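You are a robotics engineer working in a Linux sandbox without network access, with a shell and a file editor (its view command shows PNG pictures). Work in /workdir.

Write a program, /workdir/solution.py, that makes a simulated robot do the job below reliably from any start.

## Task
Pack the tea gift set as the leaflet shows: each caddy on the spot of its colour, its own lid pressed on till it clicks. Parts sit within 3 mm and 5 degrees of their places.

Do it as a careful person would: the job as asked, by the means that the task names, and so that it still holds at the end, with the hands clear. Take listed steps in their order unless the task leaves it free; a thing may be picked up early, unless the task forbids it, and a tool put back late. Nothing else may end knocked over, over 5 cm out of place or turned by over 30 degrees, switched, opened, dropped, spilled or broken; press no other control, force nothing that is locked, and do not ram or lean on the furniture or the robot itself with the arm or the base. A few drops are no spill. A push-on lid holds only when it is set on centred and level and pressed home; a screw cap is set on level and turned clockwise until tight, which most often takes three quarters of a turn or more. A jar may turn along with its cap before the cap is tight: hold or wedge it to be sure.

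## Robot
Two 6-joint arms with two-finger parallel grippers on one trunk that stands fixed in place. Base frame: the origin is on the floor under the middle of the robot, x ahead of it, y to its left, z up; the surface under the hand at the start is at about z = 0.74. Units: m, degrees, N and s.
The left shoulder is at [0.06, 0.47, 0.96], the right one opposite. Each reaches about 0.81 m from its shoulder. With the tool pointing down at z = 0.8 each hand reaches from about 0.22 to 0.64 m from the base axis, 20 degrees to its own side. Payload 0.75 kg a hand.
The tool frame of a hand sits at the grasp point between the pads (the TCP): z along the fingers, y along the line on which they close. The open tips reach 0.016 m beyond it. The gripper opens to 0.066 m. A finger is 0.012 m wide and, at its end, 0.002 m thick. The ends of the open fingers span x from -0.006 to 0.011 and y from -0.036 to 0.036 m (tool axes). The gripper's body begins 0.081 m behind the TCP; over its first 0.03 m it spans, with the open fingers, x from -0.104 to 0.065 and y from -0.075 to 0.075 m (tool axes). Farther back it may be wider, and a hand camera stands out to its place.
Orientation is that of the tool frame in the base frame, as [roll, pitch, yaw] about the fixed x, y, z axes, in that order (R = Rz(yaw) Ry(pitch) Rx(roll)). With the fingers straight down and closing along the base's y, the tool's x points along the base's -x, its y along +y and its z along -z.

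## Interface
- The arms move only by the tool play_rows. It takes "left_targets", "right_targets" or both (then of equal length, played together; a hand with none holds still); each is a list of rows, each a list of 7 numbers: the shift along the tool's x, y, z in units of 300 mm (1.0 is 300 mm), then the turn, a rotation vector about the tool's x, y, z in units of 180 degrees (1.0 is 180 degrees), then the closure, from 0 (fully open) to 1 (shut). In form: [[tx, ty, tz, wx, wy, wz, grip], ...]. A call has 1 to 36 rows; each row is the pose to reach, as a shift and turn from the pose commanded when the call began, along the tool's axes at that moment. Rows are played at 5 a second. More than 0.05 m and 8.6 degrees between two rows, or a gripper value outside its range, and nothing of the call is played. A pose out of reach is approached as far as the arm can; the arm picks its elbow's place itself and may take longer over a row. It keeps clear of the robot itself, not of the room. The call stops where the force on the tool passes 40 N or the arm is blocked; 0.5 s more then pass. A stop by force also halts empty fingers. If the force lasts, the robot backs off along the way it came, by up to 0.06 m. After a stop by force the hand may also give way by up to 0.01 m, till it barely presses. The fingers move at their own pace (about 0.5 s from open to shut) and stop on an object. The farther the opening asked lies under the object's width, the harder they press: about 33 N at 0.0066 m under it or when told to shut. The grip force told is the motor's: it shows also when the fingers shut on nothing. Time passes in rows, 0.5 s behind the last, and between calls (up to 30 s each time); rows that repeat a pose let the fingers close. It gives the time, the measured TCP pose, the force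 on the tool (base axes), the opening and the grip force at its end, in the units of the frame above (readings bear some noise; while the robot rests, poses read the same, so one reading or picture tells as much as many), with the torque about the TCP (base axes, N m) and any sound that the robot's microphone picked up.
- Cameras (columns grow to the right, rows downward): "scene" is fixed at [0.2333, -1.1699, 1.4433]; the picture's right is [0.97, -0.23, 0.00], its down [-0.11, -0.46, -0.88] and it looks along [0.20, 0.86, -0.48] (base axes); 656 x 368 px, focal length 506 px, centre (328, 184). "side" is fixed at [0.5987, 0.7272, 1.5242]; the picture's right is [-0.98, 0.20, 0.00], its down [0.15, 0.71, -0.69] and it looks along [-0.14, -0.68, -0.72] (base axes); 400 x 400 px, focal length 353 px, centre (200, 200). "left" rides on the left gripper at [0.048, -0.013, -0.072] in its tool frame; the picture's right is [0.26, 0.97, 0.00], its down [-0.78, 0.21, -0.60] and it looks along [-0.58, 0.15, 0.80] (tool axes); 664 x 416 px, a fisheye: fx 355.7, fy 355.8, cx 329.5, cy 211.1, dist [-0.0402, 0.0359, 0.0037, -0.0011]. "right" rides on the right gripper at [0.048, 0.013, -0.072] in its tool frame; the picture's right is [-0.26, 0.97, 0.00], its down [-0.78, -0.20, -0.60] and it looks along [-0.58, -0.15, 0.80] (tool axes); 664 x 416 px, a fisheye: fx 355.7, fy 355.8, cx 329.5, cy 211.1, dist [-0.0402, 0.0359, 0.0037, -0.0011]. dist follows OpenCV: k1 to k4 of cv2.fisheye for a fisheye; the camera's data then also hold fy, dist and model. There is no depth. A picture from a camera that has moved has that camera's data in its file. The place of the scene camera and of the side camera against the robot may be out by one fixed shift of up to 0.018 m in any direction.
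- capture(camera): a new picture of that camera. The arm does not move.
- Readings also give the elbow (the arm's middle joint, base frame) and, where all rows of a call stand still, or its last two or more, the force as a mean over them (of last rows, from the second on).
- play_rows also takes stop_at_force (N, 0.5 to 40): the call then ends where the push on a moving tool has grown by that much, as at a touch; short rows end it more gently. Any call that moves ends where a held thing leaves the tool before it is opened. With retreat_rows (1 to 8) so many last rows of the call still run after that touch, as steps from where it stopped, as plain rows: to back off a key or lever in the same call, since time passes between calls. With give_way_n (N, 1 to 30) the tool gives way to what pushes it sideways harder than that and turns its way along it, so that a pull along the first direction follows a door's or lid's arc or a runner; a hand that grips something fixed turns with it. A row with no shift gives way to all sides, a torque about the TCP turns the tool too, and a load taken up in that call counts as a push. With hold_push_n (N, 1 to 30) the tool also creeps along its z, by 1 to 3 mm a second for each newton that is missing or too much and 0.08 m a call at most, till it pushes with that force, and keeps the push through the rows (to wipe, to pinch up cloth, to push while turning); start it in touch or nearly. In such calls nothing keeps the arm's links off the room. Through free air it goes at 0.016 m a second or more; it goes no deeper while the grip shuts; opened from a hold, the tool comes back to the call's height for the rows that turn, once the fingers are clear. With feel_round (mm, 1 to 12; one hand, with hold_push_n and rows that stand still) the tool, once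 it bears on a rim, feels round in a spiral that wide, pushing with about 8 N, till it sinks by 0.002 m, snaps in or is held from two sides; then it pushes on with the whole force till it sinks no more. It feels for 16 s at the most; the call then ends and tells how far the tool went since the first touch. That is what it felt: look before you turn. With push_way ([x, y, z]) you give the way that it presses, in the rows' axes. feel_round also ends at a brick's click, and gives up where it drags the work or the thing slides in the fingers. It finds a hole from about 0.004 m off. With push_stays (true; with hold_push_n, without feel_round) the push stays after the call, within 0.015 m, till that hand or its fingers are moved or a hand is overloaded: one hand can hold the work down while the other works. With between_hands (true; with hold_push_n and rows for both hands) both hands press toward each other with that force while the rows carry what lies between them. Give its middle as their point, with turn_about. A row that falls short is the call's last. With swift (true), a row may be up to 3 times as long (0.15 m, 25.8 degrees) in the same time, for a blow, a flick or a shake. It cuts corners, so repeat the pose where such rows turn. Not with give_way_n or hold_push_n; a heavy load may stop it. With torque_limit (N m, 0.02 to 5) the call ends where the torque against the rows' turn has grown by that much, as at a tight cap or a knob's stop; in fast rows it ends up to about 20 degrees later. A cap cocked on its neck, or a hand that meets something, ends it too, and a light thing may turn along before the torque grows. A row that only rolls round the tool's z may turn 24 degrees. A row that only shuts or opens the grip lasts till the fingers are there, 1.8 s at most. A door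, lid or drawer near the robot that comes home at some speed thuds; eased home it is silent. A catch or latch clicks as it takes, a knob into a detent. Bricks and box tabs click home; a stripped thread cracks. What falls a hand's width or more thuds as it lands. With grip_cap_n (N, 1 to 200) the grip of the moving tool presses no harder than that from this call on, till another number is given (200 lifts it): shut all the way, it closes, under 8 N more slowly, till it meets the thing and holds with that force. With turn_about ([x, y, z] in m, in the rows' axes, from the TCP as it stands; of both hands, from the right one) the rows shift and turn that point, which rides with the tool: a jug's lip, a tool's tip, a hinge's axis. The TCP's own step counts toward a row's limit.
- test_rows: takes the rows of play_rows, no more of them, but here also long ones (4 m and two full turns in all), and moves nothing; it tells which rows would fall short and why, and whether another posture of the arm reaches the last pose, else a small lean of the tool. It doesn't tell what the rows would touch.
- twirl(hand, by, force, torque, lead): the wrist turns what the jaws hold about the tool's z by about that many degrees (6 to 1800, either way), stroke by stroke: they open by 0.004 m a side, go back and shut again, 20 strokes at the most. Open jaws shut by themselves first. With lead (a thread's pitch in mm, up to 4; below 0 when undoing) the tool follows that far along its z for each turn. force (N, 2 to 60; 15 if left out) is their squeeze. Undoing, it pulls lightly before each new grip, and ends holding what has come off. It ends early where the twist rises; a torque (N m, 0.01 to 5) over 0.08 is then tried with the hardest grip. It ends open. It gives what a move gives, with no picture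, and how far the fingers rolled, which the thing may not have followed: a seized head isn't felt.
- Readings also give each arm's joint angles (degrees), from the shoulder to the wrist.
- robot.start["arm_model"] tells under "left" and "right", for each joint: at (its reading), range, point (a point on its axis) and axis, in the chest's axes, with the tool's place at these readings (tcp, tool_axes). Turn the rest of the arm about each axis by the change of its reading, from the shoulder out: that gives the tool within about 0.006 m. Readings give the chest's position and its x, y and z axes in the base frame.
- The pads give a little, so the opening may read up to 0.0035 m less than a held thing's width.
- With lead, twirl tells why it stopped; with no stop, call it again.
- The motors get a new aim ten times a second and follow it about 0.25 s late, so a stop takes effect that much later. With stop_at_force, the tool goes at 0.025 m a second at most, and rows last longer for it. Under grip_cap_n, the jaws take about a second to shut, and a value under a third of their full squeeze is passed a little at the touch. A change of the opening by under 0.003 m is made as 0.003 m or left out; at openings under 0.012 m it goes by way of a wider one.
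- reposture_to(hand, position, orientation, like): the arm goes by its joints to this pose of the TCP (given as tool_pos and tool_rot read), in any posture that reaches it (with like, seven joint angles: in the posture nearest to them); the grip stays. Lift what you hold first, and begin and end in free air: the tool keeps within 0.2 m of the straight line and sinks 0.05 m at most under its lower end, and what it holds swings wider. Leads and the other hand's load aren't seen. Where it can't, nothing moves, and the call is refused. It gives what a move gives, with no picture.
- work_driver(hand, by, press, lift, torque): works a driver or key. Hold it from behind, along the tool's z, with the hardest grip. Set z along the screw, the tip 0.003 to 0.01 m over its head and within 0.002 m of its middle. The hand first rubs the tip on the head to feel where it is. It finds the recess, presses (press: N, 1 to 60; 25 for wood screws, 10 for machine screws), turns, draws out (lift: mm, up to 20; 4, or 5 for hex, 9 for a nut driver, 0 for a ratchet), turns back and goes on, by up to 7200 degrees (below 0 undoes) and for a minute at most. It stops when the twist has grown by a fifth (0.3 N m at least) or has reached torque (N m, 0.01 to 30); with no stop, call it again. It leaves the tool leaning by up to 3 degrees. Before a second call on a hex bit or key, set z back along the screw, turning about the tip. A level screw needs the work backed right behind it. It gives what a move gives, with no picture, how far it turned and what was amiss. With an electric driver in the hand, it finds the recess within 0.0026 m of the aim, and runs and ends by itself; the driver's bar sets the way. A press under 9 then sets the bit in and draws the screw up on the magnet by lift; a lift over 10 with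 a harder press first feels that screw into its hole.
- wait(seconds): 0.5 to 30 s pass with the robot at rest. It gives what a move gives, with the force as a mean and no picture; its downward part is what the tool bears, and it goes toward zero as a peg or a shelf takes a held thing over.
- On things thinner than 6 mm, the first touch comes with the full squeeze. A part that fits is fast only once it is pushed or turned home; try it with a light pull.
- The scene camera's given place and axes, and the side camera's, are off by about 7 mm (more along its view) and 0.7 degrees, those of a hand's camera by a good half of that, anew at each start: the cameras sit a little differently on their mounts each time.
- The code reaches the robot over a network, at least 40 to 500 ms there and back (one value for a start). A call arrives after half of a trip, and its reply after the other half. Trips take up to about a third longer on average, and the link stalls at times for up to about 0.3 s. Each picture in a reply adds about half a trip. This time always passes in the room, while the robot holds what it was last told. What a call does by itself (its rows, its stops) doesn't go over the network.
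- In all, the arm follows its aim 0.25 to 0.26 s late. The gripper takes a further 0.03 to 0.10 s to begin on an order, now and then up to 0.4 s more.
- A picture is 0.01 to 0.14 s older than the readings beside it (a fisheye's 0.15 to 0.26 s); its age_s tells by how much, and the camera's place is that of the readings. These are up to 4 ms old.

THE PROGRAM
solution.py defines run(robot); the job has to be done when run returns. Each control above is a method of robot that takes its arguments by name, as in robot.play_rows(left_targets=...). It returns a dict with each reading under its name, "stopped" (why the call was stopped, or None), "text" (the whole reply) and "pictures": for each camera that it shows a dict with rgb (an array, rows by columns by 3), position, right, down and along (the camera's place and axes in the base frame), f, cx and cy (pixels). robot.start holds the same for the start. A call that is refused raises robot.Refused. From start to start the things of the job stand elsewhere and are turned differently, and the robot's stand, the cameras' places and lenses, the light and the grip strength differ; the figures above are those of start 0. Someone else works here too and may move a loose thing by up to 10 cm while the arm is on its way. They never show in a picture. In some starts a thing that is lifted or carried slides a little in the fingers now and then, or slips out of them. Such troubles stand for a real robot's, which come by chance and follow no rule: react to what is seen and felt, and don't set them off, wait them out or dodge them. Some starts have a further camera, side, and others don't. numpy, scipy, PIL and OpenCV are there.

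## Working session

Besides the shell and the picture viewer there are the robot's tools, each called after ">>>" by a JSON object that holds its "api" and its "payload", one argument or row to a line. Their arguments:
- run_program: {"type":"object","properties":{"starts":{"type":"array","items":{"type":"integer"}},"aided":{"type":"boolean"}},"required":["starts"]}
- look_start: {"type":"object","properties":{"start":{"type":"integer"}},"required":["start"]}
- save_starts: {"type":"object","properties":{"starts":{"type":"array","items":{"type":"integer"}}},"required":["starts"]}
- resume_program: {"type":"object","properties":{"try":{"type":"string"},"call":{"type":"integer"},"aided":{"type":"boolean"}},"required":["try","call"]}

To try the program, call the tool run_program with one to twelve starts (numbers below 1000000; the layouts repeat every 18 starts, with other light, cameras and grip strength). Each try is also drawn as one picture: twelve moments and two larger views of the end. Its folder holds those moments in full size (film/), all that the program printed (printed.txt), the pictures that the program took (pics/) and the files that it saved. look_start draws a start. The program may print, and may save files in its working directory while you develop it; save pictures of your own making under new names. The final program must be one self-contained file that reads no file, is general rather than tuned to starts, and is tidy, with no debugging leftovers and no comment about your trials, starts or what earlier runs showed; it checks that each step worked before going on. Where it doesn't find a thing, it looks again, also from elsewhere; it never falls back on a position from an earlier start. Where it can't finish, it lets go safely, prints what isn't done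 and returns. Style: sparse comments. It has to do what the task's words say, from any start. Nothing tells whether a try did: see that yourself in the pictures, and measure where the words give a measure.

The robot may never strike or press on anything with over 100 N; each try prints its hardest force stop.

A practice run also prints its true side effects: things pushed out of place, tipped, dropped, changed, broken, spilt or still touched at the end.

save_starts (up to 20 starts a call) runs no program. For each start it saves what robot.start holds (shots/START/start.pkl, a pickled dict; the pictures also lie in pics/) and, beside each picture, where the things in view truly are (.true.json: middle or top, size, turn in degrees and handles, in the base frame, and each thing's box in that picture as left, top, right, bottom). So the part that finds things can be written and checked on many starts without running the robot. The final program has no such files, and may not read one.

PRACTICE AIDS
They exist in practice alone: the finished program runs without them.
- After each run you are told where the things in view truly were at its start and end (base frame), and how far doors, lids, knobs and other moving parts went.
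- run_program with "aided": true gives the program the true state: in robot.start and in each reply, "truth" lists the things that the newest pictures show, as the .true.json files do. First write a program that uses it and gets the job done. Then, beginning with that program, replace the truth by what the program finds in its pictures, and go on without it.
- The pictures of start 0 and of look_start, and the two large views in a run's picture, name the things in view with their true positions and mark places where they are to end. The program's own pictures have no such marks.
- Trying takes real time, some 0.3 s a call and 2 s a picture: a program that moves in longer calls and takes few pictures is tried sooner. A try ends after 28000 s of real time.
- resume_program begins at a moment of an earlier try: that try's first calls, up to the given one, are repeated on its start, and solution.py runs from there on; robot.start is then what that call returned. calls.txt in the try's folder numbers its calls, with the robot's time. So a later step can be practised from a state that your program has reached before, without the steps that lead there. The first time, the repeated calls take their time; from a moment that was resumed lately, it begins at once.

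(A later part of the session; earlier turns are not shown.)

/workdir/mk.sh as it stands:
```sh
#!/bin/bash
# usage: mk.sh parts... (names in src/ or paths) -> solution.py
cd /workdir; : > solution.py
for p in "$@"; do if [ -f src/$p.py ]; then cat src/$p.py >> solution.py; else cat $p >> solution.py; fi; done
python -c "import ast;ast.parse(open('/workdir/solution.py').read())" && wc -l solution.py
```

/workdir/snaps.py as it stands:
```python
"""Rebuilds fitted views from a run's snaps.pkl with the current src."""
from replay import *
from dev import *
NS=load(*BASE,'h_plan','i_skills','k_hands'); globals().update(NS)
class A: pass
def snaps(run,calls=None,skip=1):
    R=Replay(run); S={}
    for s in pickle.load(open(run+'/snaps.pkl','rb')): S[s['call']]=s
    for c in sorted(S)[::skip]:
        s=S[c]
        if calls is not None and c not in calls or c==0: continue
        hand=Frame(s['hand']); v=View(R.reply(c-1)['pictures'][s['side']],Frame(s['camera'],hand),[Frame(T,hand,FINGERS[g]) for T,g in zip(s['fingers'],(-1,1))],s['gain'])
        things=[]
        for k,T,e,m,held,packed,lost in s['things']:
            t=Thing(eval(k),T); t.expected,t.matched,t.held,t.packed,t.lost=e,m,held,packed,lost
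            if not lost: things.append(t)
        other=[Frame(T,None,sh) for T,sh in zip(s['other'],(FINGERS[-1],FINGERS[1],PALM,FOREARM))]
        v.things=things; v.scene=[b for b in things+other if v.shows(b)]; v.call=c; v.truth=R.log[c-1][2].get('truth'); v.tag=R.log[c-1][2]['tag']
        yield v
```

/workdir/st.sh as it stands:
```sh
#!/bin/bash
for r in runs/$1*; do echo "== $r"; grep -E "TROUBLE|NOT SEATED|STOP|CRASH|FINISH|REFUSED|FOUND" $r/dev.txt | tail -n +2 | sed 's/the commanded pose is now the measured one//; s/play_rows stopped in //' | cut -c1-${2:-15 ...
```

>>> {"api": "run_program", "payload": {
  "starts": [38,39,40,41,42,44,63,47,48,49,52,53],
  "aided": true
}}

```text
start 38: the program ran to its end; ended at 1038 s after 488 calls; force stops 0; side effects: none; picture: runs/021_start38/film.png
truly, at the start (base frame, m): long divider middle [0.485, -0.22, 0.765], turned 0.0 degrees; short divider middle [0.33, -0.02, 0.765], turned -90.0 degrees; short divider middle [0.37, -0.02, 0.765], turned -90.0 degrees; short divider middle [0.41, -0.02, 0.765], turned -90.0 degrees; green tea caddy middle [0.605, 0.28, 0.778], turned -90.0 degrees; tea cup middle [0.589, 0.176, 0.773], turned -80.0 degrees; blue tea caddy middle [0.525, 0.28, 0.778], turned -90.0 degrees; tea cup middle [0.373, 0.449, 0.764], turned 15.0 degrees; orange tea caddy middle [0.388, 0.29, 0.778], turned 0.0 degrees; tea cup middle [0.362, 0.373, 0.773], turned 165.0 degrees; black tea caddy middle [0.361, 0.122, 0.778], turned 43.0 degrees; tea cup middle [0.349, 0.215, 0.773], turned -141.0 degrees; case cover middle [0.474, -0.38, 0.803], turned -15.0 degrees; green caddy lid middle [0.643, 0.436, 0.754], turned 112.0 degrees; blue caddy lid middle [0.517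, 0.396, 0.756], turned 52.0 degrees; orange caddy lid middle [0.445, 0.365, 0.756], turned 90.0 degrees
truly, at the end (base frame, m): long divider middle [0.54, -0.019, 0.773], turned 90.0 degrees; short divider middle [0.539, 0.047, 0.773], turned 0.0 degrees; short divider middle [0.539, -0.019, 0.773], turned 180.0 degrees; short divider middle [0.54, -0.085, 0.773], turned 180.0 degrees; green tea caddy middle [0.573, 0.08, 0.786], turned -120.0 degrees; tea cup middle [0.506, -0.118, 0.781], turned -35.0 degrees; blue tea caddy middle [0.572, 0.014, 0.786], turned 134.0 degrees; tea cup middle [0.508, 0.079, 0.781], turned -30.0 degrees; orange tea caddy middle [0.572, -0.051, 0.786], turned -30.0 degrees; tea cup middle [0.507, 0.014, 0.781], turned 91.0 degrees; black tea caddy middle [0.572, -0.118, 0.786], turned 27.0 degrees; tea cup middle [0.508, -0.051, 0.781], turned 129.0 degrees; case cover middle [0.539, -0.02, 0.811], turned 90.0 degrees; green caddy lid middle [0.573, 0.08, 0.812], turned 50.0 degrees; blue caddy lid middle [0.572, 0.014, 0.812], turned 111.0 degrees; orange caddy lid middle [0.572, -0.051, 0.812], turned -45.0 degrees

start 39: the program did not end by itself; ended at 105 s after 50 calls; force stops 0; side effects: none; picture: runs/021_start39/film.png
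truly, at the start (base frame, m): long divider middle [0.535, -0.22, 0.765], turned 0.0 degrees; short divider middle [0.38, -0.02, 0.765], turned -90.0 degrees; short divider middle [0.42, -0.02, 0.765], turned -90.0 degrees; short divider middle [0.46, -0.02, 0.765], turned -90.0 degrees; green tea caddy middle [0.692, 0.453, 0.773], turned -26.0 degrees; tea cup middle [0.764, 0.341, 0.763], turned -106.0 degrees; blue tea caddy middle [0.605, 0.447, 0.774], turned -66.0 degrees; tea cup middle [0.642, 0.176, 0.773], turned 141.0 degrees; orange tea caddy middle [0.491, 0.296, 0.778], turned 14.0 degrees; tea cup middle [0.36, 0.16, 0.773], turned -115.0 degrees; black tea caddy middle [0.574, 0.275, 0.778], turned -62.0 degrees; tea cup middle [0.377, 0.263, 0.773], turned 159.0 degrees; case cover middle [0.527, -0.434, 0.803], turned -74.0 degrees; green caddy lid middle [0.657, 0.262, 0.756], turned 3.0 degrees; blue caddy lid middle [0.442, 0.107, 0.756], turned -39.0 degrees; orange caddy lid middle [0.468, 0.399, 0.756], turned 165.0 degrees
truly, at the end (base frame, m): long divider middle [0.535, -0.22, 0.765], turned 0.0 degrees; short divider middle [0.38, -0.02, 0.765], turned -90.0 degrees; short divider middle [0.42, -0.02, 0.765], turned -90.0 degrees; short divider middle [0.46, -0.02, 0.765], turned -90.0 degrees; green tea caddy middle [0.692, 0.453, 0.773], turned -26.0 degrees; tea cup middle [0.764, 0.341, 0.763], turned -106.0 degrees; blue tea caddy middle [0.605, 0.447, 0.774], turned -66.0 degrees; tea cup middle [0.642, 0.176, 0.773], turned 141.0 degrees; orange tea caddy middle [0.491, 0.296, 0.778], turned 14.0 degrees; tea cup middle [0.36, 0.16, 0.773], turned -115.0 degrees; black tea caddy middle [0.574, 0.275, 0.778], turned -62.0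 degrees; tea cup middle [0.377, 0.263, 0.773], turned 159.0 degrees; case cover middle [0.527, -0.434, 0.803], turned -74.0 degrees; green caddy lid middle [0.657, 0.262, 0.756], turned 3.0 degrees; blue caddy lid middle [0.442, 0.107, 0.756], turned -39.0 degrees; orange caddy lid middle [0.468, 0.399, 0.756], turned 165.0 degrees

start 40: the program did not end by itself; ended at 108 s after 46 calls; force stops 0; side effects: none; picture: runs/021_start40/film.png
truly, at the start (base frame, m): long divider middle [0.485, -0.22, 0.765], turned 0.0 degrees; short divider middle [0.33, -0.02, 0.765], turned -90.0 degrees; short divider middle [0.37, -0.02, 0.765], turned -90.0 degrees; short divider middle [0.41, -0.02, 0.765], turned -90.0 degrees; green tea caddy middle [0.592, 0.28, 0.778], turned 1.0 degrees; tea cup middle [0.633, 0.198, 0.773], turned 177.0 degrees; blue tea caddy middle [0.644, 0.361, 0.778], turned -146.0 degrees; tea cup middle [0.517, 0.235, 0.773], turned -25.0 degrees; orange tea caddy middle [0.568, 0.444, 0.775], turned 83.0 degrees; tea cup middle [0.425, 0.261, 0.773], turned 140.0 degrees; black tea caddy middle [0.316, 0.099, 0.778], turned 166.0 degrees; tea cup middle [0.33, 0.173, 0.773], turned 163.0 degrees; case cover middle [0.434, -0.406, 0.803], turned -121.0 degrees; green caddy lid middle [0.652, 0.446, 0.752], turned -28.0 degrees; blue caddy lid middle [0.518, 0.319, 0.756], turned 14.0 degrees; orange caddy lid middle [0.331, 0.25, 0.756], turned -71.0 degrees
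truly, at the end (base frame, m): long divider middle [0.485, -0.22, 0.765], turned 0.0 degrees; short divider middle [0.33, -0.02, 0.765], turned -90.0 degrees; short divider middle [0.37, -0.02, 0.765], turned -90.0 degrees; short divider middle [0.41, -0.02, 0.765], turned -90.0 degrees; green tea caddy middle [0.592, 0.28, 0.778], turned 1.0 degrees; tea cup middle [0.633, 0.198, 0.773], turned 177.0 degrees; blue tea caddy middle [0.644, 0.361, 0.778], turned -146.0 degrees; tea cup middle [0.517, 0.235, 0.773], turned -25.0 degrees; orange tea caddy middle [0.568, 0.444, 0.775], turned 83.0 degrees; tea cup middle [0.425, 0.261, 0.773], turned 140.0 degrees; black tea caddy middle [0.316, 0.099, 0.778], turned 166.0 degrees; tea cup middle [0.33, 0.173, 0.773], turned 163.0 degrees; case cover middle [0.434, -0.406, 0.803], turned -121.0 degrees; green caddy lid middle [0.652, 0.446, 0.752], turned -28.0 degrees; blue caddy lid middle [0.518, 0.319, 0.756], turned 14.0 degrees; orange caddy lid middle [0.331, 0.25, 0.756], turned -71.0 degrees

start 41: the program ran to its end; ended at 507 s after 201 calls; force stops 0; side effects: none; picture: runs/021_start41/film.png
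truly, at the start (base frame, m): long divider middle [0.485, -0.22, 0.765], turned 0.0 degrees; short divider middle [0.33, -0.02, 0.765], turned -90.0 degrees; short divider middle [0.37, -0.02, 0.765], turned -90.0 degrees; short divider middle [0.41, -0.02, 0.765], turned -90.0 degrees; green tea caddy middle [0.615, 0.31, 0.778], turned -131.0 degrees; tea cup middle [0.638, 0.199, 0.773], turned 134.0 degrees; blue tea caddy middle [0.346, 0.369, 0.778], turned 169.0 degrees; tea cup middle [0.478, 0.186, 0.773], turned -76.0 degrees; orange tea caddy middle [0.445, 0.28, 0.778], turned -90.0 degrees; tea cup middle [0.394, 0.105, 0.773], turned -23.0 degrees; black tea caddy middle [0.414, 0.453, 0.773], turned -55.0 degrees; tea cup middle [0.349, 0.249, 0.773], turned 43.0 degrees; case cover middle [0.509, -0.43, 0.803], turned 77.0 degrees; green caddy lid middle [0.622, 0.435, 0.755], turned -96.0 degrees; blue caddy lid middle [0.509, 0.425, 0.756], turned 95.0 degrees; orange caddy lid middle [0.309, 0.144, 0.756], turned -59.0 degrees
truly, at the end (base frame, m): long divider middle [0.485, -0.22, 0.765], turned 0.0 degrees; short divider middle [0.33, -0.02, 0.765], turned -90.0 degrees; short divider middle [0.37, -0.02, 0.765], turned -90.0 degrees; short divider middle [0.41, -0.02, 0.765], turned -90.0 degrees; green tea caddy middle [0.615, 0.31, 0.778], turned -131.0 degrees; tea cup middle [0.638, 0.199, 0.773], turned 134.0 degrees; blue tea caddy middle [0.346, 0.369, 0.778], turned 169.0 degrees; tea cup middle [0.478, 0.186, 0.773], turned -76.0 degrees; orange tea caddy middle [0.445, 0.28, 0.778], turned -90.0 degrees; tea cup middle [0.394, 0.105, 0.773], turned -23.0 degrees; black tea caddy middle [0.414, 0.453, 0.773], turned -55.0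 degrees; tea cup middle [0.349, 0.249, 0.773], turned 43.0 degrees; case cover middle [0.509, -0.43, 0.803], turned 77.0 degrees; green caddy lid middle [0.622, 0.435, 0.755], turned -96.0 degrees; blue caddy lid middle [0.509, 0.425, 0.756], turned 95.0 degrees; orange caddy lid middle [0.309, 0.144, 0.756], turned -59.0 degrees
Stopped, as there is no way to pack the long divider. Not packed: long divider, short divider, short divider, short divider, green caddy, blue caddy, orange caddy, black caddy, green lid, blue lid, orange lid, black lid, cup, cup, cup, cup, cover

start 42: the program did not end by itself; ended at 109 s after 53 calls; force stops 0; side effects: none; picture: runs/021_start42/film.png
truly, at the start (base frame, m): long divider middle [0.485, -0.32, 0.765], turned 0.0 degrees; short divider middle [0.33, -0.12, 0.765], turned -90.0 degrees; short divider middle [0.37, -0.12, 0.765], turned -90.0 degrees; short divider middle [0.41, -0.12, 0.765], turned -90.0 degrees; green tea caddy middle [0.531, 0.121, 0.778], turned 15.0 degrees; tea cup middle [0.634, 0.095, 0.773], turned 38.0 degrees; blue tea caddy middle [0.528, 0.345, 0.775], turned 176.0 degrees; tea cup middle [0.618, 0.35, 0.765], turned -116.0 degrees; orange tea caddy middle [0.405, -0.011, 0.778], turned -6.0 degrees; tea cup middle [0.445, 0.095, 0.773], turned -90.0 degrees; black tea caddy middle [0.335, 0.124, 0.778], turned 39.0 degrees; tea cup middle [0.333, 0.051, 0.773], turned -4.0 degrees; case cover middle [0.45, -0.524, 0.803], turned 33.0 degrees; green caddy lid middle [0.661, 0.19, 0.756], turned 169.0 degrees; blue caddy lid middle [0.349, 0.214, 0.756], turned 155.0 degrees; orange caddy lid middle [0.49, 0.198, 0.756], turned 160.0 degrees
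truly, at the end (base frame, m): long divider middle [0.485, -0.32, 0.765], turned 0.0 degrees; short divider middle [0.33, -0.12, 0.765], turned -90.0 degrees; short divider middle [0.37, -0.12, 0.765], turned -90.0 degrees; short divider middle [0.41, -0.12, 0.765], turned -90.0 degrees; green tea caddy middle [0.531, 0.121, 0.778], turned 15.0 degrees; tea cup middle [0.634, 0.095, 0.773], turned 38.0 degrees; blue tea caddy middle [0.528, 0.345, 0.775], turned 176.0 degrees; tea cup middle [0.618, 0.35, 0.765], turned -116.0 degrees; orange tea caddy middle [0.405, -0.011, 0.778], turned -6.0 degrees; tea cup middle [0.445, 0.095, 0.773], turned -90.0 degrees; black tea caddy middle [0.335, 0.124, 0.778], turned 39.0 degrees; tea cup middle [0.333, 0.051, 0.773], turned -4.0 degrees; case cover middle [0.45, -0.524, 0.803], turned 33.0 degrees; green caddy lid middle [0.661, 0.19, 0.756], turned 169.0 degrees; blue caddy lid middle [0.349, 0.214, 0.756], turned 155.0 degrees; orange caddy lid middle [0.49, 0.198, 0.756], turned 160.0 degrees

start 44: the program ran to its end; ended at 1103 s after 509 calls; force stops 0; side effects: none; picture: runs/021_start44/film.png
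truly, at the start (base frame, m): long divider middle [0.485, -0.22, 0.765], turned 0.0 degrees; short divider middle [0.33, -0.02, 0.765], turned -90.0 degrees; short divider middle [0.37, -0.02, 0.765], turned -90.0 degrees; short divider middle [0.41, -0.02, 0.765], turned -90.0 degrees; green tea caddy middle [0.635, 0.263, 0.778], turned -73.0 degrees; tea cup middle [0.605, 0.195, 0.773], turned -90.0 degrees; blue tea caddy middle [0.458, 0.275, 0.778], turned -116.0 degrees; tea cup middle [0.541, 0.364, 0.773], turned -176.0 degrees; orange tea caddy middle [0.312, 0.444, 0.775], turned -44.0 degrees; tea cup middle [0.431, 0.473, 0.764], turned 17.0 degrees; black tea caddy middle [0.343, 0.247, 0.778], turned 153.0 degrees; tea cup middle [0.364, 0.164, 0.773], turned -139.0 degrees; case cover middle [0.546, -0.396, 0.803], turned -173.0 degrees; green caddy lid middle [0.658, 0.352, 0.756], turned -133.0 degrees; blue caddy lid middle [0.524, 0.446, 0.752], turned 165.0 degrees; orange caddy lid middle [0.473, 0.194, 0.756], turned 153.0 degrees
truly, at the end (base frame, m): long divider middle [0.539, -0.02, 0.773], turned 90.0 degrees; short divider middle [0.539, 0.047, 0.773], turned 0.0 degrees; short divider middle [0.539, -0.02, 0.773], turned -180.0 degrees; short divider middle [0.54, -0.085, 0.773], turned 180.0 degrees; green tea caddy middle [0.572, 0.08, 0.786], turned -102.0 degrees; tea cup middle [0.508, -0.053, 0.781], turned -105.0 degrees; blue tea caddy middle [0.574, 0.013, 0.786], turned 169.0 degrees; tea cup middle [0.507, 0.012, 0.781], turned 154.0 degrees; orange tea caddy middle [0.573, -0.051, 0.786], turned -135.0 degrees; tea cup middle [0.508, 0.079, 0.781], turned -28.0 degrees; black tea caddy middle [0.573, -0.119,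 0.786], turned 123.0 degrees; tea cup middle [0.507, -0.119, 0.781], turned 117.0 degrees; case cover middle [0.539, -0.021, 0.811], turned -90.0 degrees; green caddy lid middle [0.572, 0.08, 0.812], turned -146.0 degrees; blue caddy lid middle [0.574, 0.013, 0.812], turned 58.0 degrees; orange caddy lid middle [0.573, -0.051, 0.812], turned -132.0 degrees

start 63: the program ran to its end; ended at 1135 s after 566 calls; force stops 0; side effects: none; picture: runs/021_start63/film.png
truly, at the start (base frame, m): long divider middle [0.485, -0.22, 0.765], turned 0.0 degrees; short divider middle [0.33, -0.02, 0.765], turned -90.0 degrees; short divider middle [0.37, -0.02, 0.765], turned -90.0 degrees; short divider middle [0.41, -0.02, 0.765], turned -90.0 degrees; green tea caddy middle [0.593, 0.291, 0.778], turned 87.0 degrees; tea cup middle [0.631, 0.169, 0.773], turned -163.0 degrees; blue tea caddy middle [0.516, 0.316, 0.778], turned -173.0 degrees; tea cup middle [0.553, 0.483, 0.763], turned 3.0 degrees; orange tea caddy middle [0.366, 0.12, 0.778], turned 5.0 degrees; tea cup middle [0.507, 0.175, 0.773], turned 66.0 degrees; black tea caddy middle [0.399, 0.428, 0.778], turned 6.0 degrees; tea cup middle [0.448, 0.356, 0.773], turned 93.0 degrees; case cover middle [0.524, -0.356, 0.803], turned -20.0 degrees; green caddy lid middle [0.647, 0.381, 0.756], turned -159.0 degrees; blue caddy lid middle [0.352, 0.289, 0.756], turned 25.0 degrees; orange caddy lid middle [0.47, 0.439, 0.754], turned -164.0 degrees
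truly, at the end (base frame, m): long divider middle [0.539, -0.02, 0.773], turned 90.0 degrees; short divider middle [0.54, 0.046, 0.773], turned 0.0 degrees; short divider middle [0.539, -0.021, 0.773], turned 180.0 degrees; short divider middle [0.538, -0.087, 0.773], turned 180.0 degrees; green tea caddy middle [0.574, 0.078, 0.786], turned 57.0 degrees; tea cup middle [0.507, -0.054, 0.781], turned -179.0 degrees; blue tea caddy middle [0.571, 0.014, 0.786], turned -113.0 degrees; tea cup middle [0.507, 0.078, 0.781], turned 90.0 degrees; orange tea caddy middle [0.573, -0.054, 0.786], turned -10.0 degrees; tea cup middle [0.507, -0.119, 0.781], turned 142.0 degrees; black tea caddy middle [0.572, -0.119, 0.786], turned -54.0 degrees; tea cup middle [0.507, 0.012, 0.781], turned 92.0 degrees; case cover middle [0.538, -0.021, 0.811], turned 90.0 degrees; green caddy lid middle [0.574, 0.078, 0.812], turned 171.0 degrees; blue caddy lid middle [0.571, 0.014, 0.812], turned 85.0 degrees; orange caddy lid middle [0.573, -0.054, 0.812], turned 46.0 degrees

start 47: the program ran to its end; ended at 1488 s after 607 calls; force stops 0; side effects: none; picture: runs/021_start47/film.png
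truly, at the start (base frame, m): long divider middle [0.485, -0.32, 0.765], turned 0.0 degrees; short divider middle [0.33, -0.12, 0.765], turned -90.0 degrees; short divider middle [0.37, -0.12, 0.765], turned -90.0 degrees; short divider middle [0.41, -0.12, 0.765], turned -90.0 degrees; green tea caddy middle [0.413, 0.025, 0.778], turned -19.0 degrees; tea cup middle [0.633, 0.08, 0.773], turned -106.0 degrees; blue tea caddy middle [0.496, 0.185, 0.778], turned 118.0 degrees; tea cup middle [0.546, 0.069, 0.773], turned -176.0 degrees; orange tea caddy middle [0.613, 0.166, 0.778], turned 3.0 degrees; tea cup middle [0.604, 0.259, 0.773], turned -74.0 degrees; black tea caddy middle [0.399, 0.344, 0.775], turned -133.0 degrees; tea cup middle [0.336, 0.029, 0.773], turned 78.0 degrees; case cover middle [0.513, -0.507, 0.803], turned 141.0 degrees; green caddy lid middle [0.505, 0.342, 0.753], turned 136.0 degrees; blue caddy lid middle [0.525, 0.265, 0.756], turned 90.0 degrees; orange caddy lid middle [0.377, 0.163, 0.756], turned 6.0 degrees
truly, at the end (base frame, m): long divider middle [0.539, -0.12, 0.773], turned 90.0 degrees; short divider middle [0.539, -0.054, 0.773], turned 180.0 degrees; short divider middle [0.539, -0.121, 0.773], turned 180.0 degrees; short divider middle [0.538, -0.187, 0.773], turned 180.0 degrees; green tea caddy middle [0.572, -0.021, 0.786], turned -34.0 degrees; tea cup middle [0.507, -0.087, 0.781], turned -121.0 degrees; blue tea caddy middle [0.573, -0.087, 0.786], turned 88.0 degrees; tea cup middle [0.506, -0.218, 0.781], turned 109.0 degrees; orange tea caddy middle [0.572, -0.151, 0.786], turned -43.0 degrees; tea cup middle [0.507, -0.021, 0.781], turned -104.0 degrees; black tea caddy middle [0.572, -0.219, 0.786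], turned 139.0 degrees; tea cup middle [0.506, -0.153, 0.781], turned 63.0 degrees; case cover middle [0.539, -0.121, 0.811], turned -90.0 degrees; green caddy lid middle [0.572, -0.021, 0.812], turned -1.0 degrees; blue caddy lid middle [0.573, -0.087, 0.812], turned 30.0 degrees; orange caddy lid middle [0.572, -0.151, 0.812], turned 64.0 degrees

start 48: the program did not end by itself; ended at 104 s after 46 calls; force stops 0; side effects: none; picture: runs/021_start48/film.png
truly, at the start (base frame, m): long divider middle [0.485, -0.22, 0.765], turned 0.0 degrees; short divider middle [0.33, -0.02, 0.765], turned -90.0 degrees; short divider middle [0.37, -0.02, 0.765], turned -90.0 degrees; short divider middle [0.41, -0.02, 0.765], turned -90.0 degrees; green tea caddy middle [0.656, 0.356, 0.778], turned 60.0 degrees; tea cup middle [0.61, 0.45, 0.765], turned -96.0 degrees; blue tea caddy middle [0.553, 0.289, 0.778], turned 54.0 degrees; tea cup middle [0.527, 0.185, 0.773], turned -102.0 degrees; orange tea caddy middle [0.452, 0.265, 0.778], turned -33.0 degrees; tea cup middle [0.414, 0.173, 0.773], turned -118.0 degrees; black tea caddy middle [0.326, 0.263, 0.778], turned 17.0 degrees; tea cup middle [0.325, 0.18, 0.773], turned 154.0 degrees; case cover middle [0.536, -0.415, 0.803], turned -42.0 degrees; green caddy lid middle [0.506, 0.442, 0.753], turned 28.0 degrees; blue caddy lid middle [0.525, 0.365, 0.756], turned 90.0 degrees; orange caddy lid middle [0.421, 0.388, 0.756], turned -86.0 degrees
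truly, at the end (base frame, m): long divider middle [0.485, -0.22, 0.765], turned 0.0 degrees; short divider middle [0.33, -0.02, 0.765], turned -90.0 degrees; short divider middle [0.37, -0.02, 0.765], turned -90.0 degrees; short divider middle [0.41, -0.02, 0.765], turned -90.0 degrees; green tea caddy middle [0.656, 0.356, 0.778], turned 60.0 degrees; tea cup middle [0.61, 0.45, 0.765], turned -96.0 degrees; blue tea caddy middle [0.553, 0.289, 0.778], turned 54.0 degrees; tea cup middle [0.527, 0.185, 0.773], turned -102.0 degrees; orange tea caddy middle [0.452, 0.265, 0.778], turned -33.0 degrees; tea cup middle [0.414, 0.173, 0.773], turned -118.0 degrees; black tea caddy middle [0.326, 0.263, 0.778], turned 17.0 degrees; tea cup middle [0.325, 0.18, 0.773], turned 154.0 degrees; case cover middle [0.536, -0.415, 0.803], turned -42.0 degrees; green caddy lid middle [0.506, 0.442, 0.753], turned 28.0 degrees; blue caddy lid middle [0.525, 0.365, 0.756], turned 90.0 degrees; orange caddy lid middle [0.421, 0.388, 0.756], turned -86.0 degrees

start 49: the program ran to its end; ended at 976 s after 503 calls; force stops 0; side effects: none; picture: runs/021_start49/film.png
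truly, at the start (base frame, m): long divider middle [0.485, -0.22, 0.765], turned 0.0 degrees; short divider middle [0.33, -0.02, 0.765], turned -90.0 degrees; short divider middle [0.37, -0.02, 0.765], turned -90.0 degrees; short divider middle [0.41, -0.02, 0.765], turned -90.0 degrees; green tea caddy middle [0.56, 0.265, 0.778], turned 151.0 degrees; tea cup middle [0.658, 0.287, 0.773], turned 82.0 degrees; blue tea caddy middle [0.324, 0.376, 0.778], turned -159.0 degrees; tea cup middle [0.489, 0.19, 0.773], turned -92.0 degrees; orange tea caddy middle [0.413, 0.428, 0.778], turned 84.0 degrees; tea cup middle [0.41, 0.117, 0.773], turned -18.0 degrees; black tea caddy middle [0.336, 0.275, 0.778], turned -15.0 degrees; tea cup middle [0.346, 0.199, 0.773], turned -29.0 degrees; case cover middle [0.466, -0.427, 0.803], turned -59.0 degrees; green caddy lid middle [0.641, 0.181, 0.756], turned 68.0 degrees; blue caddy lid middle [0.53, 0.41, 0.756], turned -104.0 degrees; orange caddy lid middle [0.62, 0.449, 0.752], turned -151.0 degrees
truly, at the end (base frame, m): long divider middle [0.539, -0.02, 0.773], turned 90.0 degrees; short divider middle [0.539, 0.046, 0.773], turned 0.0 degrees; short divider middle [0.539, -0.02, 0.773], turned 180.0 degrees; short divider middle [0.54, -0.086, 0.773], turned 180.0 degrees; green tea caddy middle [0.574, 0.079, 0.786], turned 121.0 degrees; tea cup middle [0.507, 0.079, 0.781], turned 51.0 degrees; blue tea caddy middle [0.574, 0.012, 0.786], turned 79.0 degrees; tea cup middle [0.507, -0.053, 0.781], turned -137.0 degrees; orange tea caddy middle [0.573, -0.052, 0.786], turned 8.0 degrees; tea cup middle [0.507, -0.119, 0.781], turned -33.0 degrees; black tea caddy middle [0.571, -0.119, 0.786], turned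 -61.0 degrees; tea cup middle [0.507, 0.013, 0.781], turned -74.0 degrees; case cover middle [0.54, -0.021, 0.811], turned 90.0 degrees; green caddy lid middle [0.574, 0.079, 0.812], turned 67.0 degrees; blue caddy lid middle [0.574, 0.012, 0.812], turned 122.0 degrees; orange caddy lid middle [0.573, -0.052, 0.812], turned 71.0 degrees

start 52: the program ran to its end; ended at 954 s after 383 calls; force stops 0; side effects: none; picture: runs/021_start52/film.png
truly, at the start (base frame, m): long divider middle [0.535, -0.22, 0.765], turned 0.0 degrees; short divider middle [0.38, -0.02, 0.765], turned -90.0 degrees; short divider middle [0.42, -0.02, 0.765], turned -90.0 degrees; short divider middle [0.46, -0.02, 0.765], turned -90.0 degrees; green tea caddy middle [0.688, 0.271, 0.778], turned -74.0 degrees; tea cup middle [0.575, 0.317, 0.773], turned -65.0 degrees; blue tea caddy middle [0.554, 0.446, 0.774], turned -139.0 degrees; tea cup middle [0.693, 0.166, 0.773], turned 19.0 degrees; orange tea caddy middle [0.486, 0.205, 0.778], turned -95.0 degrees; tea cup middle [0.407, 0.123, 0.773], turned 32.0 degrees; black tea caddy middle [0.641, 0.448, 0.774], turned 34.0 degrees; tea cup middle [0.399, 0.243, 0.773], turned -140.0 degrees; case cover middle [0.538, -0.4, 0.803], turned 172.0 degrees; green caddy lid middle [0.655, 0.365, 0.756], turned 90.0 degrees; blue caddy lid middle [0.383, 0.435, 0.755], turned 96.0 degrees; orange caddy lid middle [0.493, 0.335, 0.756], turned 128.0 degrees
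truly, at the end (base frame, m): long divider middle [0.59, -0.02, 0.773], turned 90.0 degrees; short divider middle [0.59, 0.046, 0.773], turned 0.0 degrees; short divider middle [0.59, -0.02, 0.773], turned 180.0 degrees; short divider middle [0.59, -0.086, 0.773], turned 180.0 degrees; green tea caddy middle [0.624, 0.078, 0.786], turned -103.0 degrees; tea cup middle [0.575, 0.317, 0.773], turned -65.0 degrees; blue tea caddy middle [0.411, -0.238, 0.778], turned 88.0 degrees; tea cup middle [0.693, 0.166, 0.773], turned 19.0 degrees; orange tea caddy middle [0.623, -0.052, 0.786], turned -142.0 degrees; tea cup middle [0.407, 0.123, 0.773], turned 32.0 degrees; black tea caddy middle [0.624, -0.119, 0.786], turned -55.0 degrees; tea cup middle [0.399, 0.243, 0.773], turned -140.0 degrees; case cover middle [0.538, -0.4, 0.803], turned 172.0 degrees; green caddy lid middle [0.655, 0.365, 0.756], turned 90.0 degrees; blue caddy lid middle [0.383, 0.436, 0.754], turned 96.0 degrees; orange caddy lid middle [0.493, 0.335, 0.756], turned 128.0 degrees
Stopped, as there is no way to pack the blue caddy. Not packed: blue caddy, green lid, blue lid, orange lid, black lid, cup, cup, cup, cup, cover

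start 53: the program ran to its end; ended at 1064 s after 446 calls; force stops 0; side effects: none; picture: runs/021_start53/film.png
truly, at the start (base frame, m): long divider middle [0.535, -0.17, 0.765], turned 0.0 degrees; short divider middle [0.38, 0.03, 0.765], turned -90.0 degrees; short divider middle [0.42, 0.03, 0.765], turned -90.0 degrees; short divider middle [0.46, 0.03, 0.765], turned -90.0 degrees; green tea caddy middle [0.535, 0.245, 0.778], turned -109.0 degrees; tea cup middle [0.669, 0.286, 0.773], turned -15.0 degrees; blue tea caddy middle [0.575, 0.33, 0.778], turned -90.0 degrees; tea cup middle [0.368, 0.166, 0.773], turned 103.0 degrees; orange tea caddy middle [0.483, 0.323, 0.778], turned -162.0 degrees; tea cup middle [0.471, 0.532, 0.764], turned 179.0 degrees; black tea caddy middle [0.363, 0.356, 0.778], turned 161.0 degrees; tea cup middle [0.415, 0.245, 0.773], turned -90.0 degrees; case cover middle [0.507, -0.379, 0.803], turned -136.0 degrees; green caddy lid middle [0.594, 0.423, 0.756], turned 71.0 degrees; blue caddy lid middle [0.695, 0.487, 0.753], turned -35.0 degrees; orange caddy lid middle [0.506, 0.405, 0.756], turned 58.0 degrees
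truly, at the end (base frame, m): long divider middle [0.593, 0.03, 0.773], turned 90.0 degrees; short divider middle [0.592, 0.096, 0.773], turned 0.0 degrees; short divider middle [0.592, 0.03, 0.773], turned 0.0 degrees; short divider middle [0.593, -0.036, 0.773], turned -180.0 degrees; green tea caddy middle [0.625, 0.127, 0.786], turned -110.0 degrees; tea cup middle [0.669, 0.286, 0.773], turned -15.0 degrees; blue tea caddy middle [0.625, 0.062, 0.786], turned -45.0 degrees; tea cup middle [0.368, 0.166, 0.773], turned 103.0 degrees; orange tea caddy middle [0.627, -0.001, 0.786], turned 108.0 degrees; tea cup middle [0.471, 0.532, 0.764], turned 179.0 degrees; black tea caddy middle [0.626, -0.069, 0.786], turned 116.0 degrees; tea cup middle [0.415, 0.245, 0.773], turned -90.0 degrees; case cover middle [0.507, -0.379, 0.803], turned -136.0 degrees; green caddy lid middle [0.594, 0.423, 0.756], turned 71.0 degrees; blue caddy lid middle [0.696, 0.487, 0.753], turned -34.0 degrees; orange caddy lid middle [0.506, 0.405, 0.756], turned 58.0 degrees
Stopped, as there is no way to pack the orange caddy. Not packed: orange caddy, green lid, blue lid, orange lid, black lid, cup, cup, cup, cup, cover
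```

```bash
cd /workdir; ls runs/021_start39; cat runs/021_start39/printed.txt | tail; tail -3 runs/021_start39/calls.txt | cut -c1-200; tail -3 runs/021_start39/dev.txt; ./st.sh 021 220 12; free -m; nproc
```

```text
calls.txt
dev.txt
film
film.png
pics
printed.txt
solution.py
48 101.4 s capture
49 104.5 s play_rows
50 104.6 s capture
== runs/021_start38
[122 302s] TROUBLE the short divider doesn't go in
[486 1025s] FINISH unfilled [] failures 0 lag [[[-0.2, -0.2, -0.3, 0.2, 0.1, -0.2], [-0.1, 0.1, 0.1, -0.0, 0.2, -0.2]], [[0.0, -0.0, 0.0, 0.1, -0.4, -0.1], [0.1, -0.1, 0.1, 0.0, 0.0, 0.0]]] tray moved [ 0.6  1.1  0.   0.
== runs/021_start39
== runs/021_start40
== runs/021_start41
[67 167s] FOUND [('cup', 401, 68, 0), ('cup', 647, 158, 0), ('cup', 486, 148, 0)] missing ['black caddy', 'green lid'] 7s
[84 214s] FOUND [] missing ['black caddy', 'green lid'] 4s
[103 259s] FOUND [] missing ['black caddy', 'green lid'] 6s
[120 301s] FOUND [] missing ['black caddy', 'green lid'] 5s
[124 322s] TROUBLE something has moved
[128 332s] FOUND [('long div', 441, -379, 0)] missing ['black caddy', 'green lid'] 2s
[145 372s] FOUND [] missing ['black caddy', 'green lid'] 5s
[162 411s] FOUND [] missing ['black caddy', 'green lid'] 4s
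[181 455s] FOUND [] missing ['black caddy', 'green lid'] 5s
[200 498s] FOUND [] missing ['black caddy', 'green lid'] 4s
[200 498s] TROUBLE there is no way to pack the long divider
[200 498s] FINISH unfilled ['long divider', 'short divider', 'short divider', 'short divider', 'green caddy', 'blue caddy', 'orange caddy', 'black caddy', 'green lid', 'blue lid', 'orange lid', 'black lid', 'cup', 'cup',
== runs/021_start42
== runs/021_start44
[507 1090s] FINISH unfilled [] failures 0 lag [[[-0.1, -0.0, -0.1, -0.1, -0.3, -0.2], [-0.0, 0.2, 0.1, 0.1, -0.1, 0.1]], [[0.0, -0.1, -0.1, -0.2, -0.2, 0.0], [0.1, -0.1, 0.1, -0.1, 0.2, 0.1]]] tray moved [-0.1  0.6  0.  
== runs/021_start47
[435 1066s] TROUBLE something has moved
[447 1113s] FOUND [('black li', 410, -53, 0)] missing [] 1s
[560 1366s] STOP row 10 (right hand): the held thing left the tool; 
[560 1366s] TROUBLE the right arm was stopped on its way
[573 1405s] FOUND [('cover', 518, -472, 0)] missing [] 1s
[605 1473s] FINISH unfilled [] failures 2 lag [[[-0.1, -0.4, 0.1, -0.1, -0.2, 0.0], [0.1, 0.0, 0.3, -0.1, -0.0, 0.3]], [[0.0, -0.2, 0.1, 0.0, -0.4, -0.1], [0.0, -0.3, 0.4, 0.1, 0.0, -0.1]]] tray moved [-0.8 -0.2  0.   0.
== runs/021_start48
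== runs/021_start49
[62 165s] TROUBLE the long divider doesn't go in
[501 963s] FINISH unfilled [] failures 0 lag [[[0.0, -0.3, 0.1, -0.4, -0.1, -0.1], [0.0, -0.2, 0.2, -0.0, -0.0, 0.5]], [[-0.1, 0.2, -0.4, 0.2, 0.2, -0.1], [0.0, 0.3, -0.2, 0.2, 0.2, -0.0]]] tray moved [ 0.   0.1  0.   0.
== runs/021_start52
[221 515s] NOT SEATED blue caddy [3.  0.1 0. ] 80/94 est-true [ 0.8  0.2 -0.3] tilt 0.1/0
[221 515s] TROUBLE the blue caddy doesn't sit in its place
[230 554s] TROUBLE something has moved
[242 589s] FOUND [('orange c', 542, 155, 0)] missing [] 1s
[291 681s] TROUBLE the blue caddy can't be set down in this grip
[352 813s] TROUBLE there is no way to pack the blue caddy
[382 947s] FINISH unfilled ['blue caddy', 'green lid', 'blue lid', 'orange lid', 'black lid', 'cup', 'cup', 'cup', 'cup', 'cover'] failures 9 lag [[[-0.1, -0.4, -0.2, -0.1, -0.1, -0.1], [0.0, 0.2, -0.0, 0.0, 0.0, 0.0]], 
== runs/021_start53
[66 180s] FOUND [('black li', 358, 481, 13)] missing [] 2s
[94 245s] TROUBLE the long divider doesn't go in
[278 611s] NOT SEATED blue caddy [2.  0.1 0. ] 67/82 est-true [-1.8  0.4 -0.3] tilt 0.0/0
[278 611s] TROUBLE the blue caddy doesn't sit in its place
[338 745s] NOT SEATED orange caddy [2.1 0.1 0.1] 72/87 est-true [-1.6 -0.5 -0.3] tilt 0.0/0
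[338 745s] TROUBLE the orange caddy doesn't sit in its place
[407 894s] TROUBLE there is no way to pack the orange caddy
[445 1057s] FINISH unfilled ['orange caddy', 'green lid', 'blue lid', 'orange lid', 'black lid', 'cup', 'cup', 'cup', 'cup', 'cover'] failures 9 lag [[[-0.1, -0.7, 0.2, -0.0, -0.4, -0.3], [-0.2, -0.1, 0.2, 0.1, 0.1, -0.0
== runs/021_start63
[357 733s] TROUBLE something has moved
[371 772s] FOUND [('black li', 441, 263, 0)] missing [] 1s
[564 1122s] FINISH unfilled [] failures 1 lag [[[-0.1, -0.1, -0.2, -0.1, -0.2, -0.4], [-0.1, 0.2, 0.1, 0.2, -0.3, -0.2]], [[0.0, -0.1, 0.9, -0.3, -0.5, 0.1], [0.1, -0.4, 0.6, -0.1, -0.4, 0.3]]] tray moved [-0.4 -0.5  0. 
               total        used        free      shared  buff/cache   available
Mem:            3984         367        3510          13         332        3617
Swap:              0           0           0
2
```

```bash
cd /workdir && head -30 runs/021_start41/dev.txt | cut -c1-420; cat sv.py; cat replay.py
```

```text
[50 104s] FOUND [('cover', 514, -403, 0), ('long div', 492, -193, 0), ('short di', 337, -56, 0), ('short di', 418, 7, 0), ('short di', 377, -57, 0), ('green ca', 626, 271, 0), ('blue cad', 358, 333, 0), ('orange c', 455, 243, 0), ('blue lid', 521, 388, 0), ('orange l', 318, 108, 2), ('black li', 415, 139, 0), ('cup', 359, 213, 0)] missing ['black caddy', 'green lid', 'cup'] 83s
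[67 167s] FOUND [('cup', 401, 68, 0), ('cup', 647, 158, 0), ('cup', 486, 148, 0)] missing ['black caddy', 'green lid'] 7s
[84 214s] FOUND [] missing ['black caddy', 'green lid'] 4s
[103 259s] FOUND [] missing ['black caddy', 'green lid'] 6s
[120 301s] FOUND [] missing ['black caddy', 'green lid'] 5s
[120 301s] MAT [ -0.8 -25.6  -0.   -0.    0.    0. ] ['green', 'blue', 'orange', 'black'] worst [('est-true [-0.3 50.  -0.1] tilt 0.0/0', 'short divider'), ('est-true [13.9 45.7 -1.3] tilt 0.1/0', 'cover'), ('est-true [-3.4 45.5  0.3] tilt 0.3/0', 'long divider')]
[120 301s] PICK long divider right lean 20 x -50 cost 0.8 final at [ 486. -198.  765.] q [ 39.  27. 111. -27.  28.  61.]
[121 313s]  vantage right long divider True [ 490. -290.  871.]
[122 313s]  watch 155/193 moved [ 2.1  1.6  0.3  0.   0.1 -1.4] est-true [-1.1 47.3  0.6] tilt 0.1/0
[124 322s] TROUBLE something has moved
[124 322s] AUDIT []
[128 332s] FOUND [('long div', 441, -379, 0)] missing ['black caddy', 'green lid'] 2s
[145 372s] FOUND [] missing ['black caddy', 'green lid'] 5s
[162 411s] FOUND [] missing ['black caddy', 'green lid'] 4s
[181 455s] FOUND [] missing ['black caddy', 'green lid'] 5s
[200 498s] FOUND [] missing ['black caddy', 'green lid'] 4s
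[200 498s] TROUBLE there is no way to pack the long divider
[200 498s] AUDIT []
[200 498s] TROUBLE there is no way to pack the long divider
[200 498s] AUDIT []
[200 498s] TROUBLE there is no way to pack the long divider
[200 498s] AUDIT []
[200 498s] TROUBLE there is no way to pack the long divider
[200 498s] AUDIT []
[200 498s] TROUBLE there is no way to pack the long divider
[200 498s] AUDIT []
[200 498s] TROUBLE there is no way to pack the long divider
[200 498s] AUDIT []
[200 498s] TROUBLE there is no way to pack the long divider
[200 498s] FINISH unfilled ['long divider', 'short divider', 'short divider', 'short divider', 'green caddy', 'blue caddy', 'orange caddy', 'black caddy', 'green lid', 'blue lid', 'orange lid', 'black lid', 'cup', 'cup', 'cup', 'cup', 'cover'] failures 8 lag [[[-0.1, -0.3, 0.2, -0.1, -0.3, 0.0], [0.1, -0.1, 0.0, 0.0, -0.2, -0.0]], [[-0.2, -0.4, 0.3, -0.1, -0.3, -0.0], [0.0, -0.1, 0.0, 0.1, -0.2, 0.0]]] tray moved [ 0
"""python sv.py run calls [scale] : fitted views from snaps -> v/r.png"""
from snaps import *
C=[int(a) for a in sys.argv[2].split(',')]; sc=float(sys.argv[3]) if len(sys.argv)>3 else 1.2; ims=[]; names=[]
for v in snaps(sys.argv[1],C):
    E=[Edges(v,t,v.scene,4) for t in v.scene if isinstance(t,Thing) and t.kind not in (TABLE,LEAFLET,PLATFORM)]
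    ims.append(drawv(v,E,sc,0.6)); names.append(v.call)
montage(ims,2 if len(ims)<=4 else 3,'v/r.png',1.0,names)
"""Replays a run's calls offline. own=True uses the run's own solution.py, else the current src."""
import pickle,glob,os,sys,re,numpy as np,cv2
from dev import drawv
from mont import montage
class End(BaseException): pass
def tag(name):
    f=sys._getframe(2); N=[]
    while f: N.append(f.f_code.co_name); f=f.f_back
    N=[n for n in N[::-1] if n in ('survey','search','pick','place','recover','inspect','watch','travel','settle','jaws','check_hold','carry','line_up','press','rest','release','withdraw','park','sync','sits','vantage','audit')]
    return (name,*N)
class Replay:
    class Refused(Exception): pass
    def __init__(s,run,upto=10**9):
        s.start,s.log=pickle.load(open(run+'/calls.pkl','rb')); s.i=0; s.upto=upto; s.own=True; s.seen=[]; s.tags=[l[2].get('tag') for l in s.log]
        s.files={}; fs=sorted(f for f in glob.glob(run+'/pics/*.png') if not os.path.basename(f).startswith('000')); fs.sort(key=lambda f:int(os.path.basename(f).split('_')[0])); k=0
        for i,(n,kw,rep) in enumerate(s.log):
            for c in rep['pictures']: s.files[i,c]=fs[k]; k+=1
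    def reply(s,i):
        n,kw,rep=s.log[i]
        return {**rep,'pictures':{c:{**p,'rgb':cv2.imread(s.files[i,c])[:,:,::-1].copy()} for c,p in rep['pictures'].items()}}
    def __getattr__(s,name):
        def call(**k):
            t=tag(name)
            if s.own: s.seen.append(t)
            elif s.i<len(s.log) and s.tags[s.i]!=t:
                same=[j for j in range(s.i-1,max(s.i-8,0),-1) if s.tags[j]==t]
                ahead=[j for j in range(s.i,min(s.i+14,len(s.log))) if s.tags[j]==t]
                if same and all(x[0]==t[0] or x[1:3]==t[1:3] for x in s.tags[same[0]:s.i]) and len({x[1:3] for x in s.tags[same[0]:s.i]})==1:
                    return s.reply(max(j for j in range(s.i) if s.log[j][0]==name))
                if not ahead: print('DIVERGED at',s.i+1,t,s.tags[s.i]); raise End
                s.i=ahead[0]
            if s.i>=min(len(s.log),s.upto): raise End
            if s.log[s.i][0]!=name: print('DIVERGED at',s.i+1,name,s.log[s.i][0]); raise End
            s.i+=1; return s.reply(s.i-1)
        return call
def namespace(run,own=True,extra=('exp/log.py',)):
    ns={'NOFILE':1}
    if own: src=open(run+'/solution.py').read()
    else: src=''.join(open(f'/workdir/src/{p}.py').read() for p in open('/workdir/mkall.sh').read().split('mk.sh')[1].split('"')[0].split())+''.join(open('/workdir/'+e).read() for e in extra)
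    cwd=os.getcwd(); os.chdir(run); open('/tmp/replayed.py','w').write(src)
    exec(compile(src,'/tmp/replayed.py','exec'),ns); os.chdir(cwd)
    return ns
def play(run,upto=10**9,own=True,draw=(),quiet=True,ns=None,hook=None,scale=1.5):
    ns=ns or namespace(run,own); R=Replay(run,upto); shots={}; box={}
    if not own:
        R.own=False
        if R.tags[0] is None:
            if not os.path.exists(run+'/tags.pkl'):
                n0=namespace(run); n0['say']=lambda *a:None; n0['print']=lambda *a:None; R0=Replay(run)
                try: n0['run'](R0)
                except End: pass
                pickle.dump(R0.seen,open(run+'/tags.pkl','wb'))
            R.tags=pickle.load(open(run+'/tags.pkl','rb')); R.log=R.log[:len(R.tags)]
    ns['POS']=R
    if quiet: ns['say']=lambda *a:None
    W=ns['World']; learn=W.learn; init=W.__init__
    def init2(self,*a): box['w']=self; init(self,*a)
    def learn2(self,view,*a,**k):
        r=learn(self,view,*a,**k); box['view']=view
        if R.i in draw: shots[R.i]=drawv(view,getattr(view,'edges',[]),scale)
        if hook: hook(R.i,self,view)
        return r
    W.learn=learn2; W.__init__=init2
    try: ns['run'](R)
    except End: pass
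    W.learn=learn; W.__init__=init
    return ns,box.get('w'),box.get('view'),shots
if __name__=='__main__':
    run=sys.argv[1]; draw=[int(a) for a in sys.argv[2].split(',')]; own='cur' not in sys.argv
    ns,w,v,shots=play(run,max(draw),own,draw,quiet='say' not in sys.argv,scale=1.5 if len(draw)<=4 else 1)
    montage(list(shots.values()),2 if len(shots)<=4 else 3,'v/r.png',1.0,list(shots))
```

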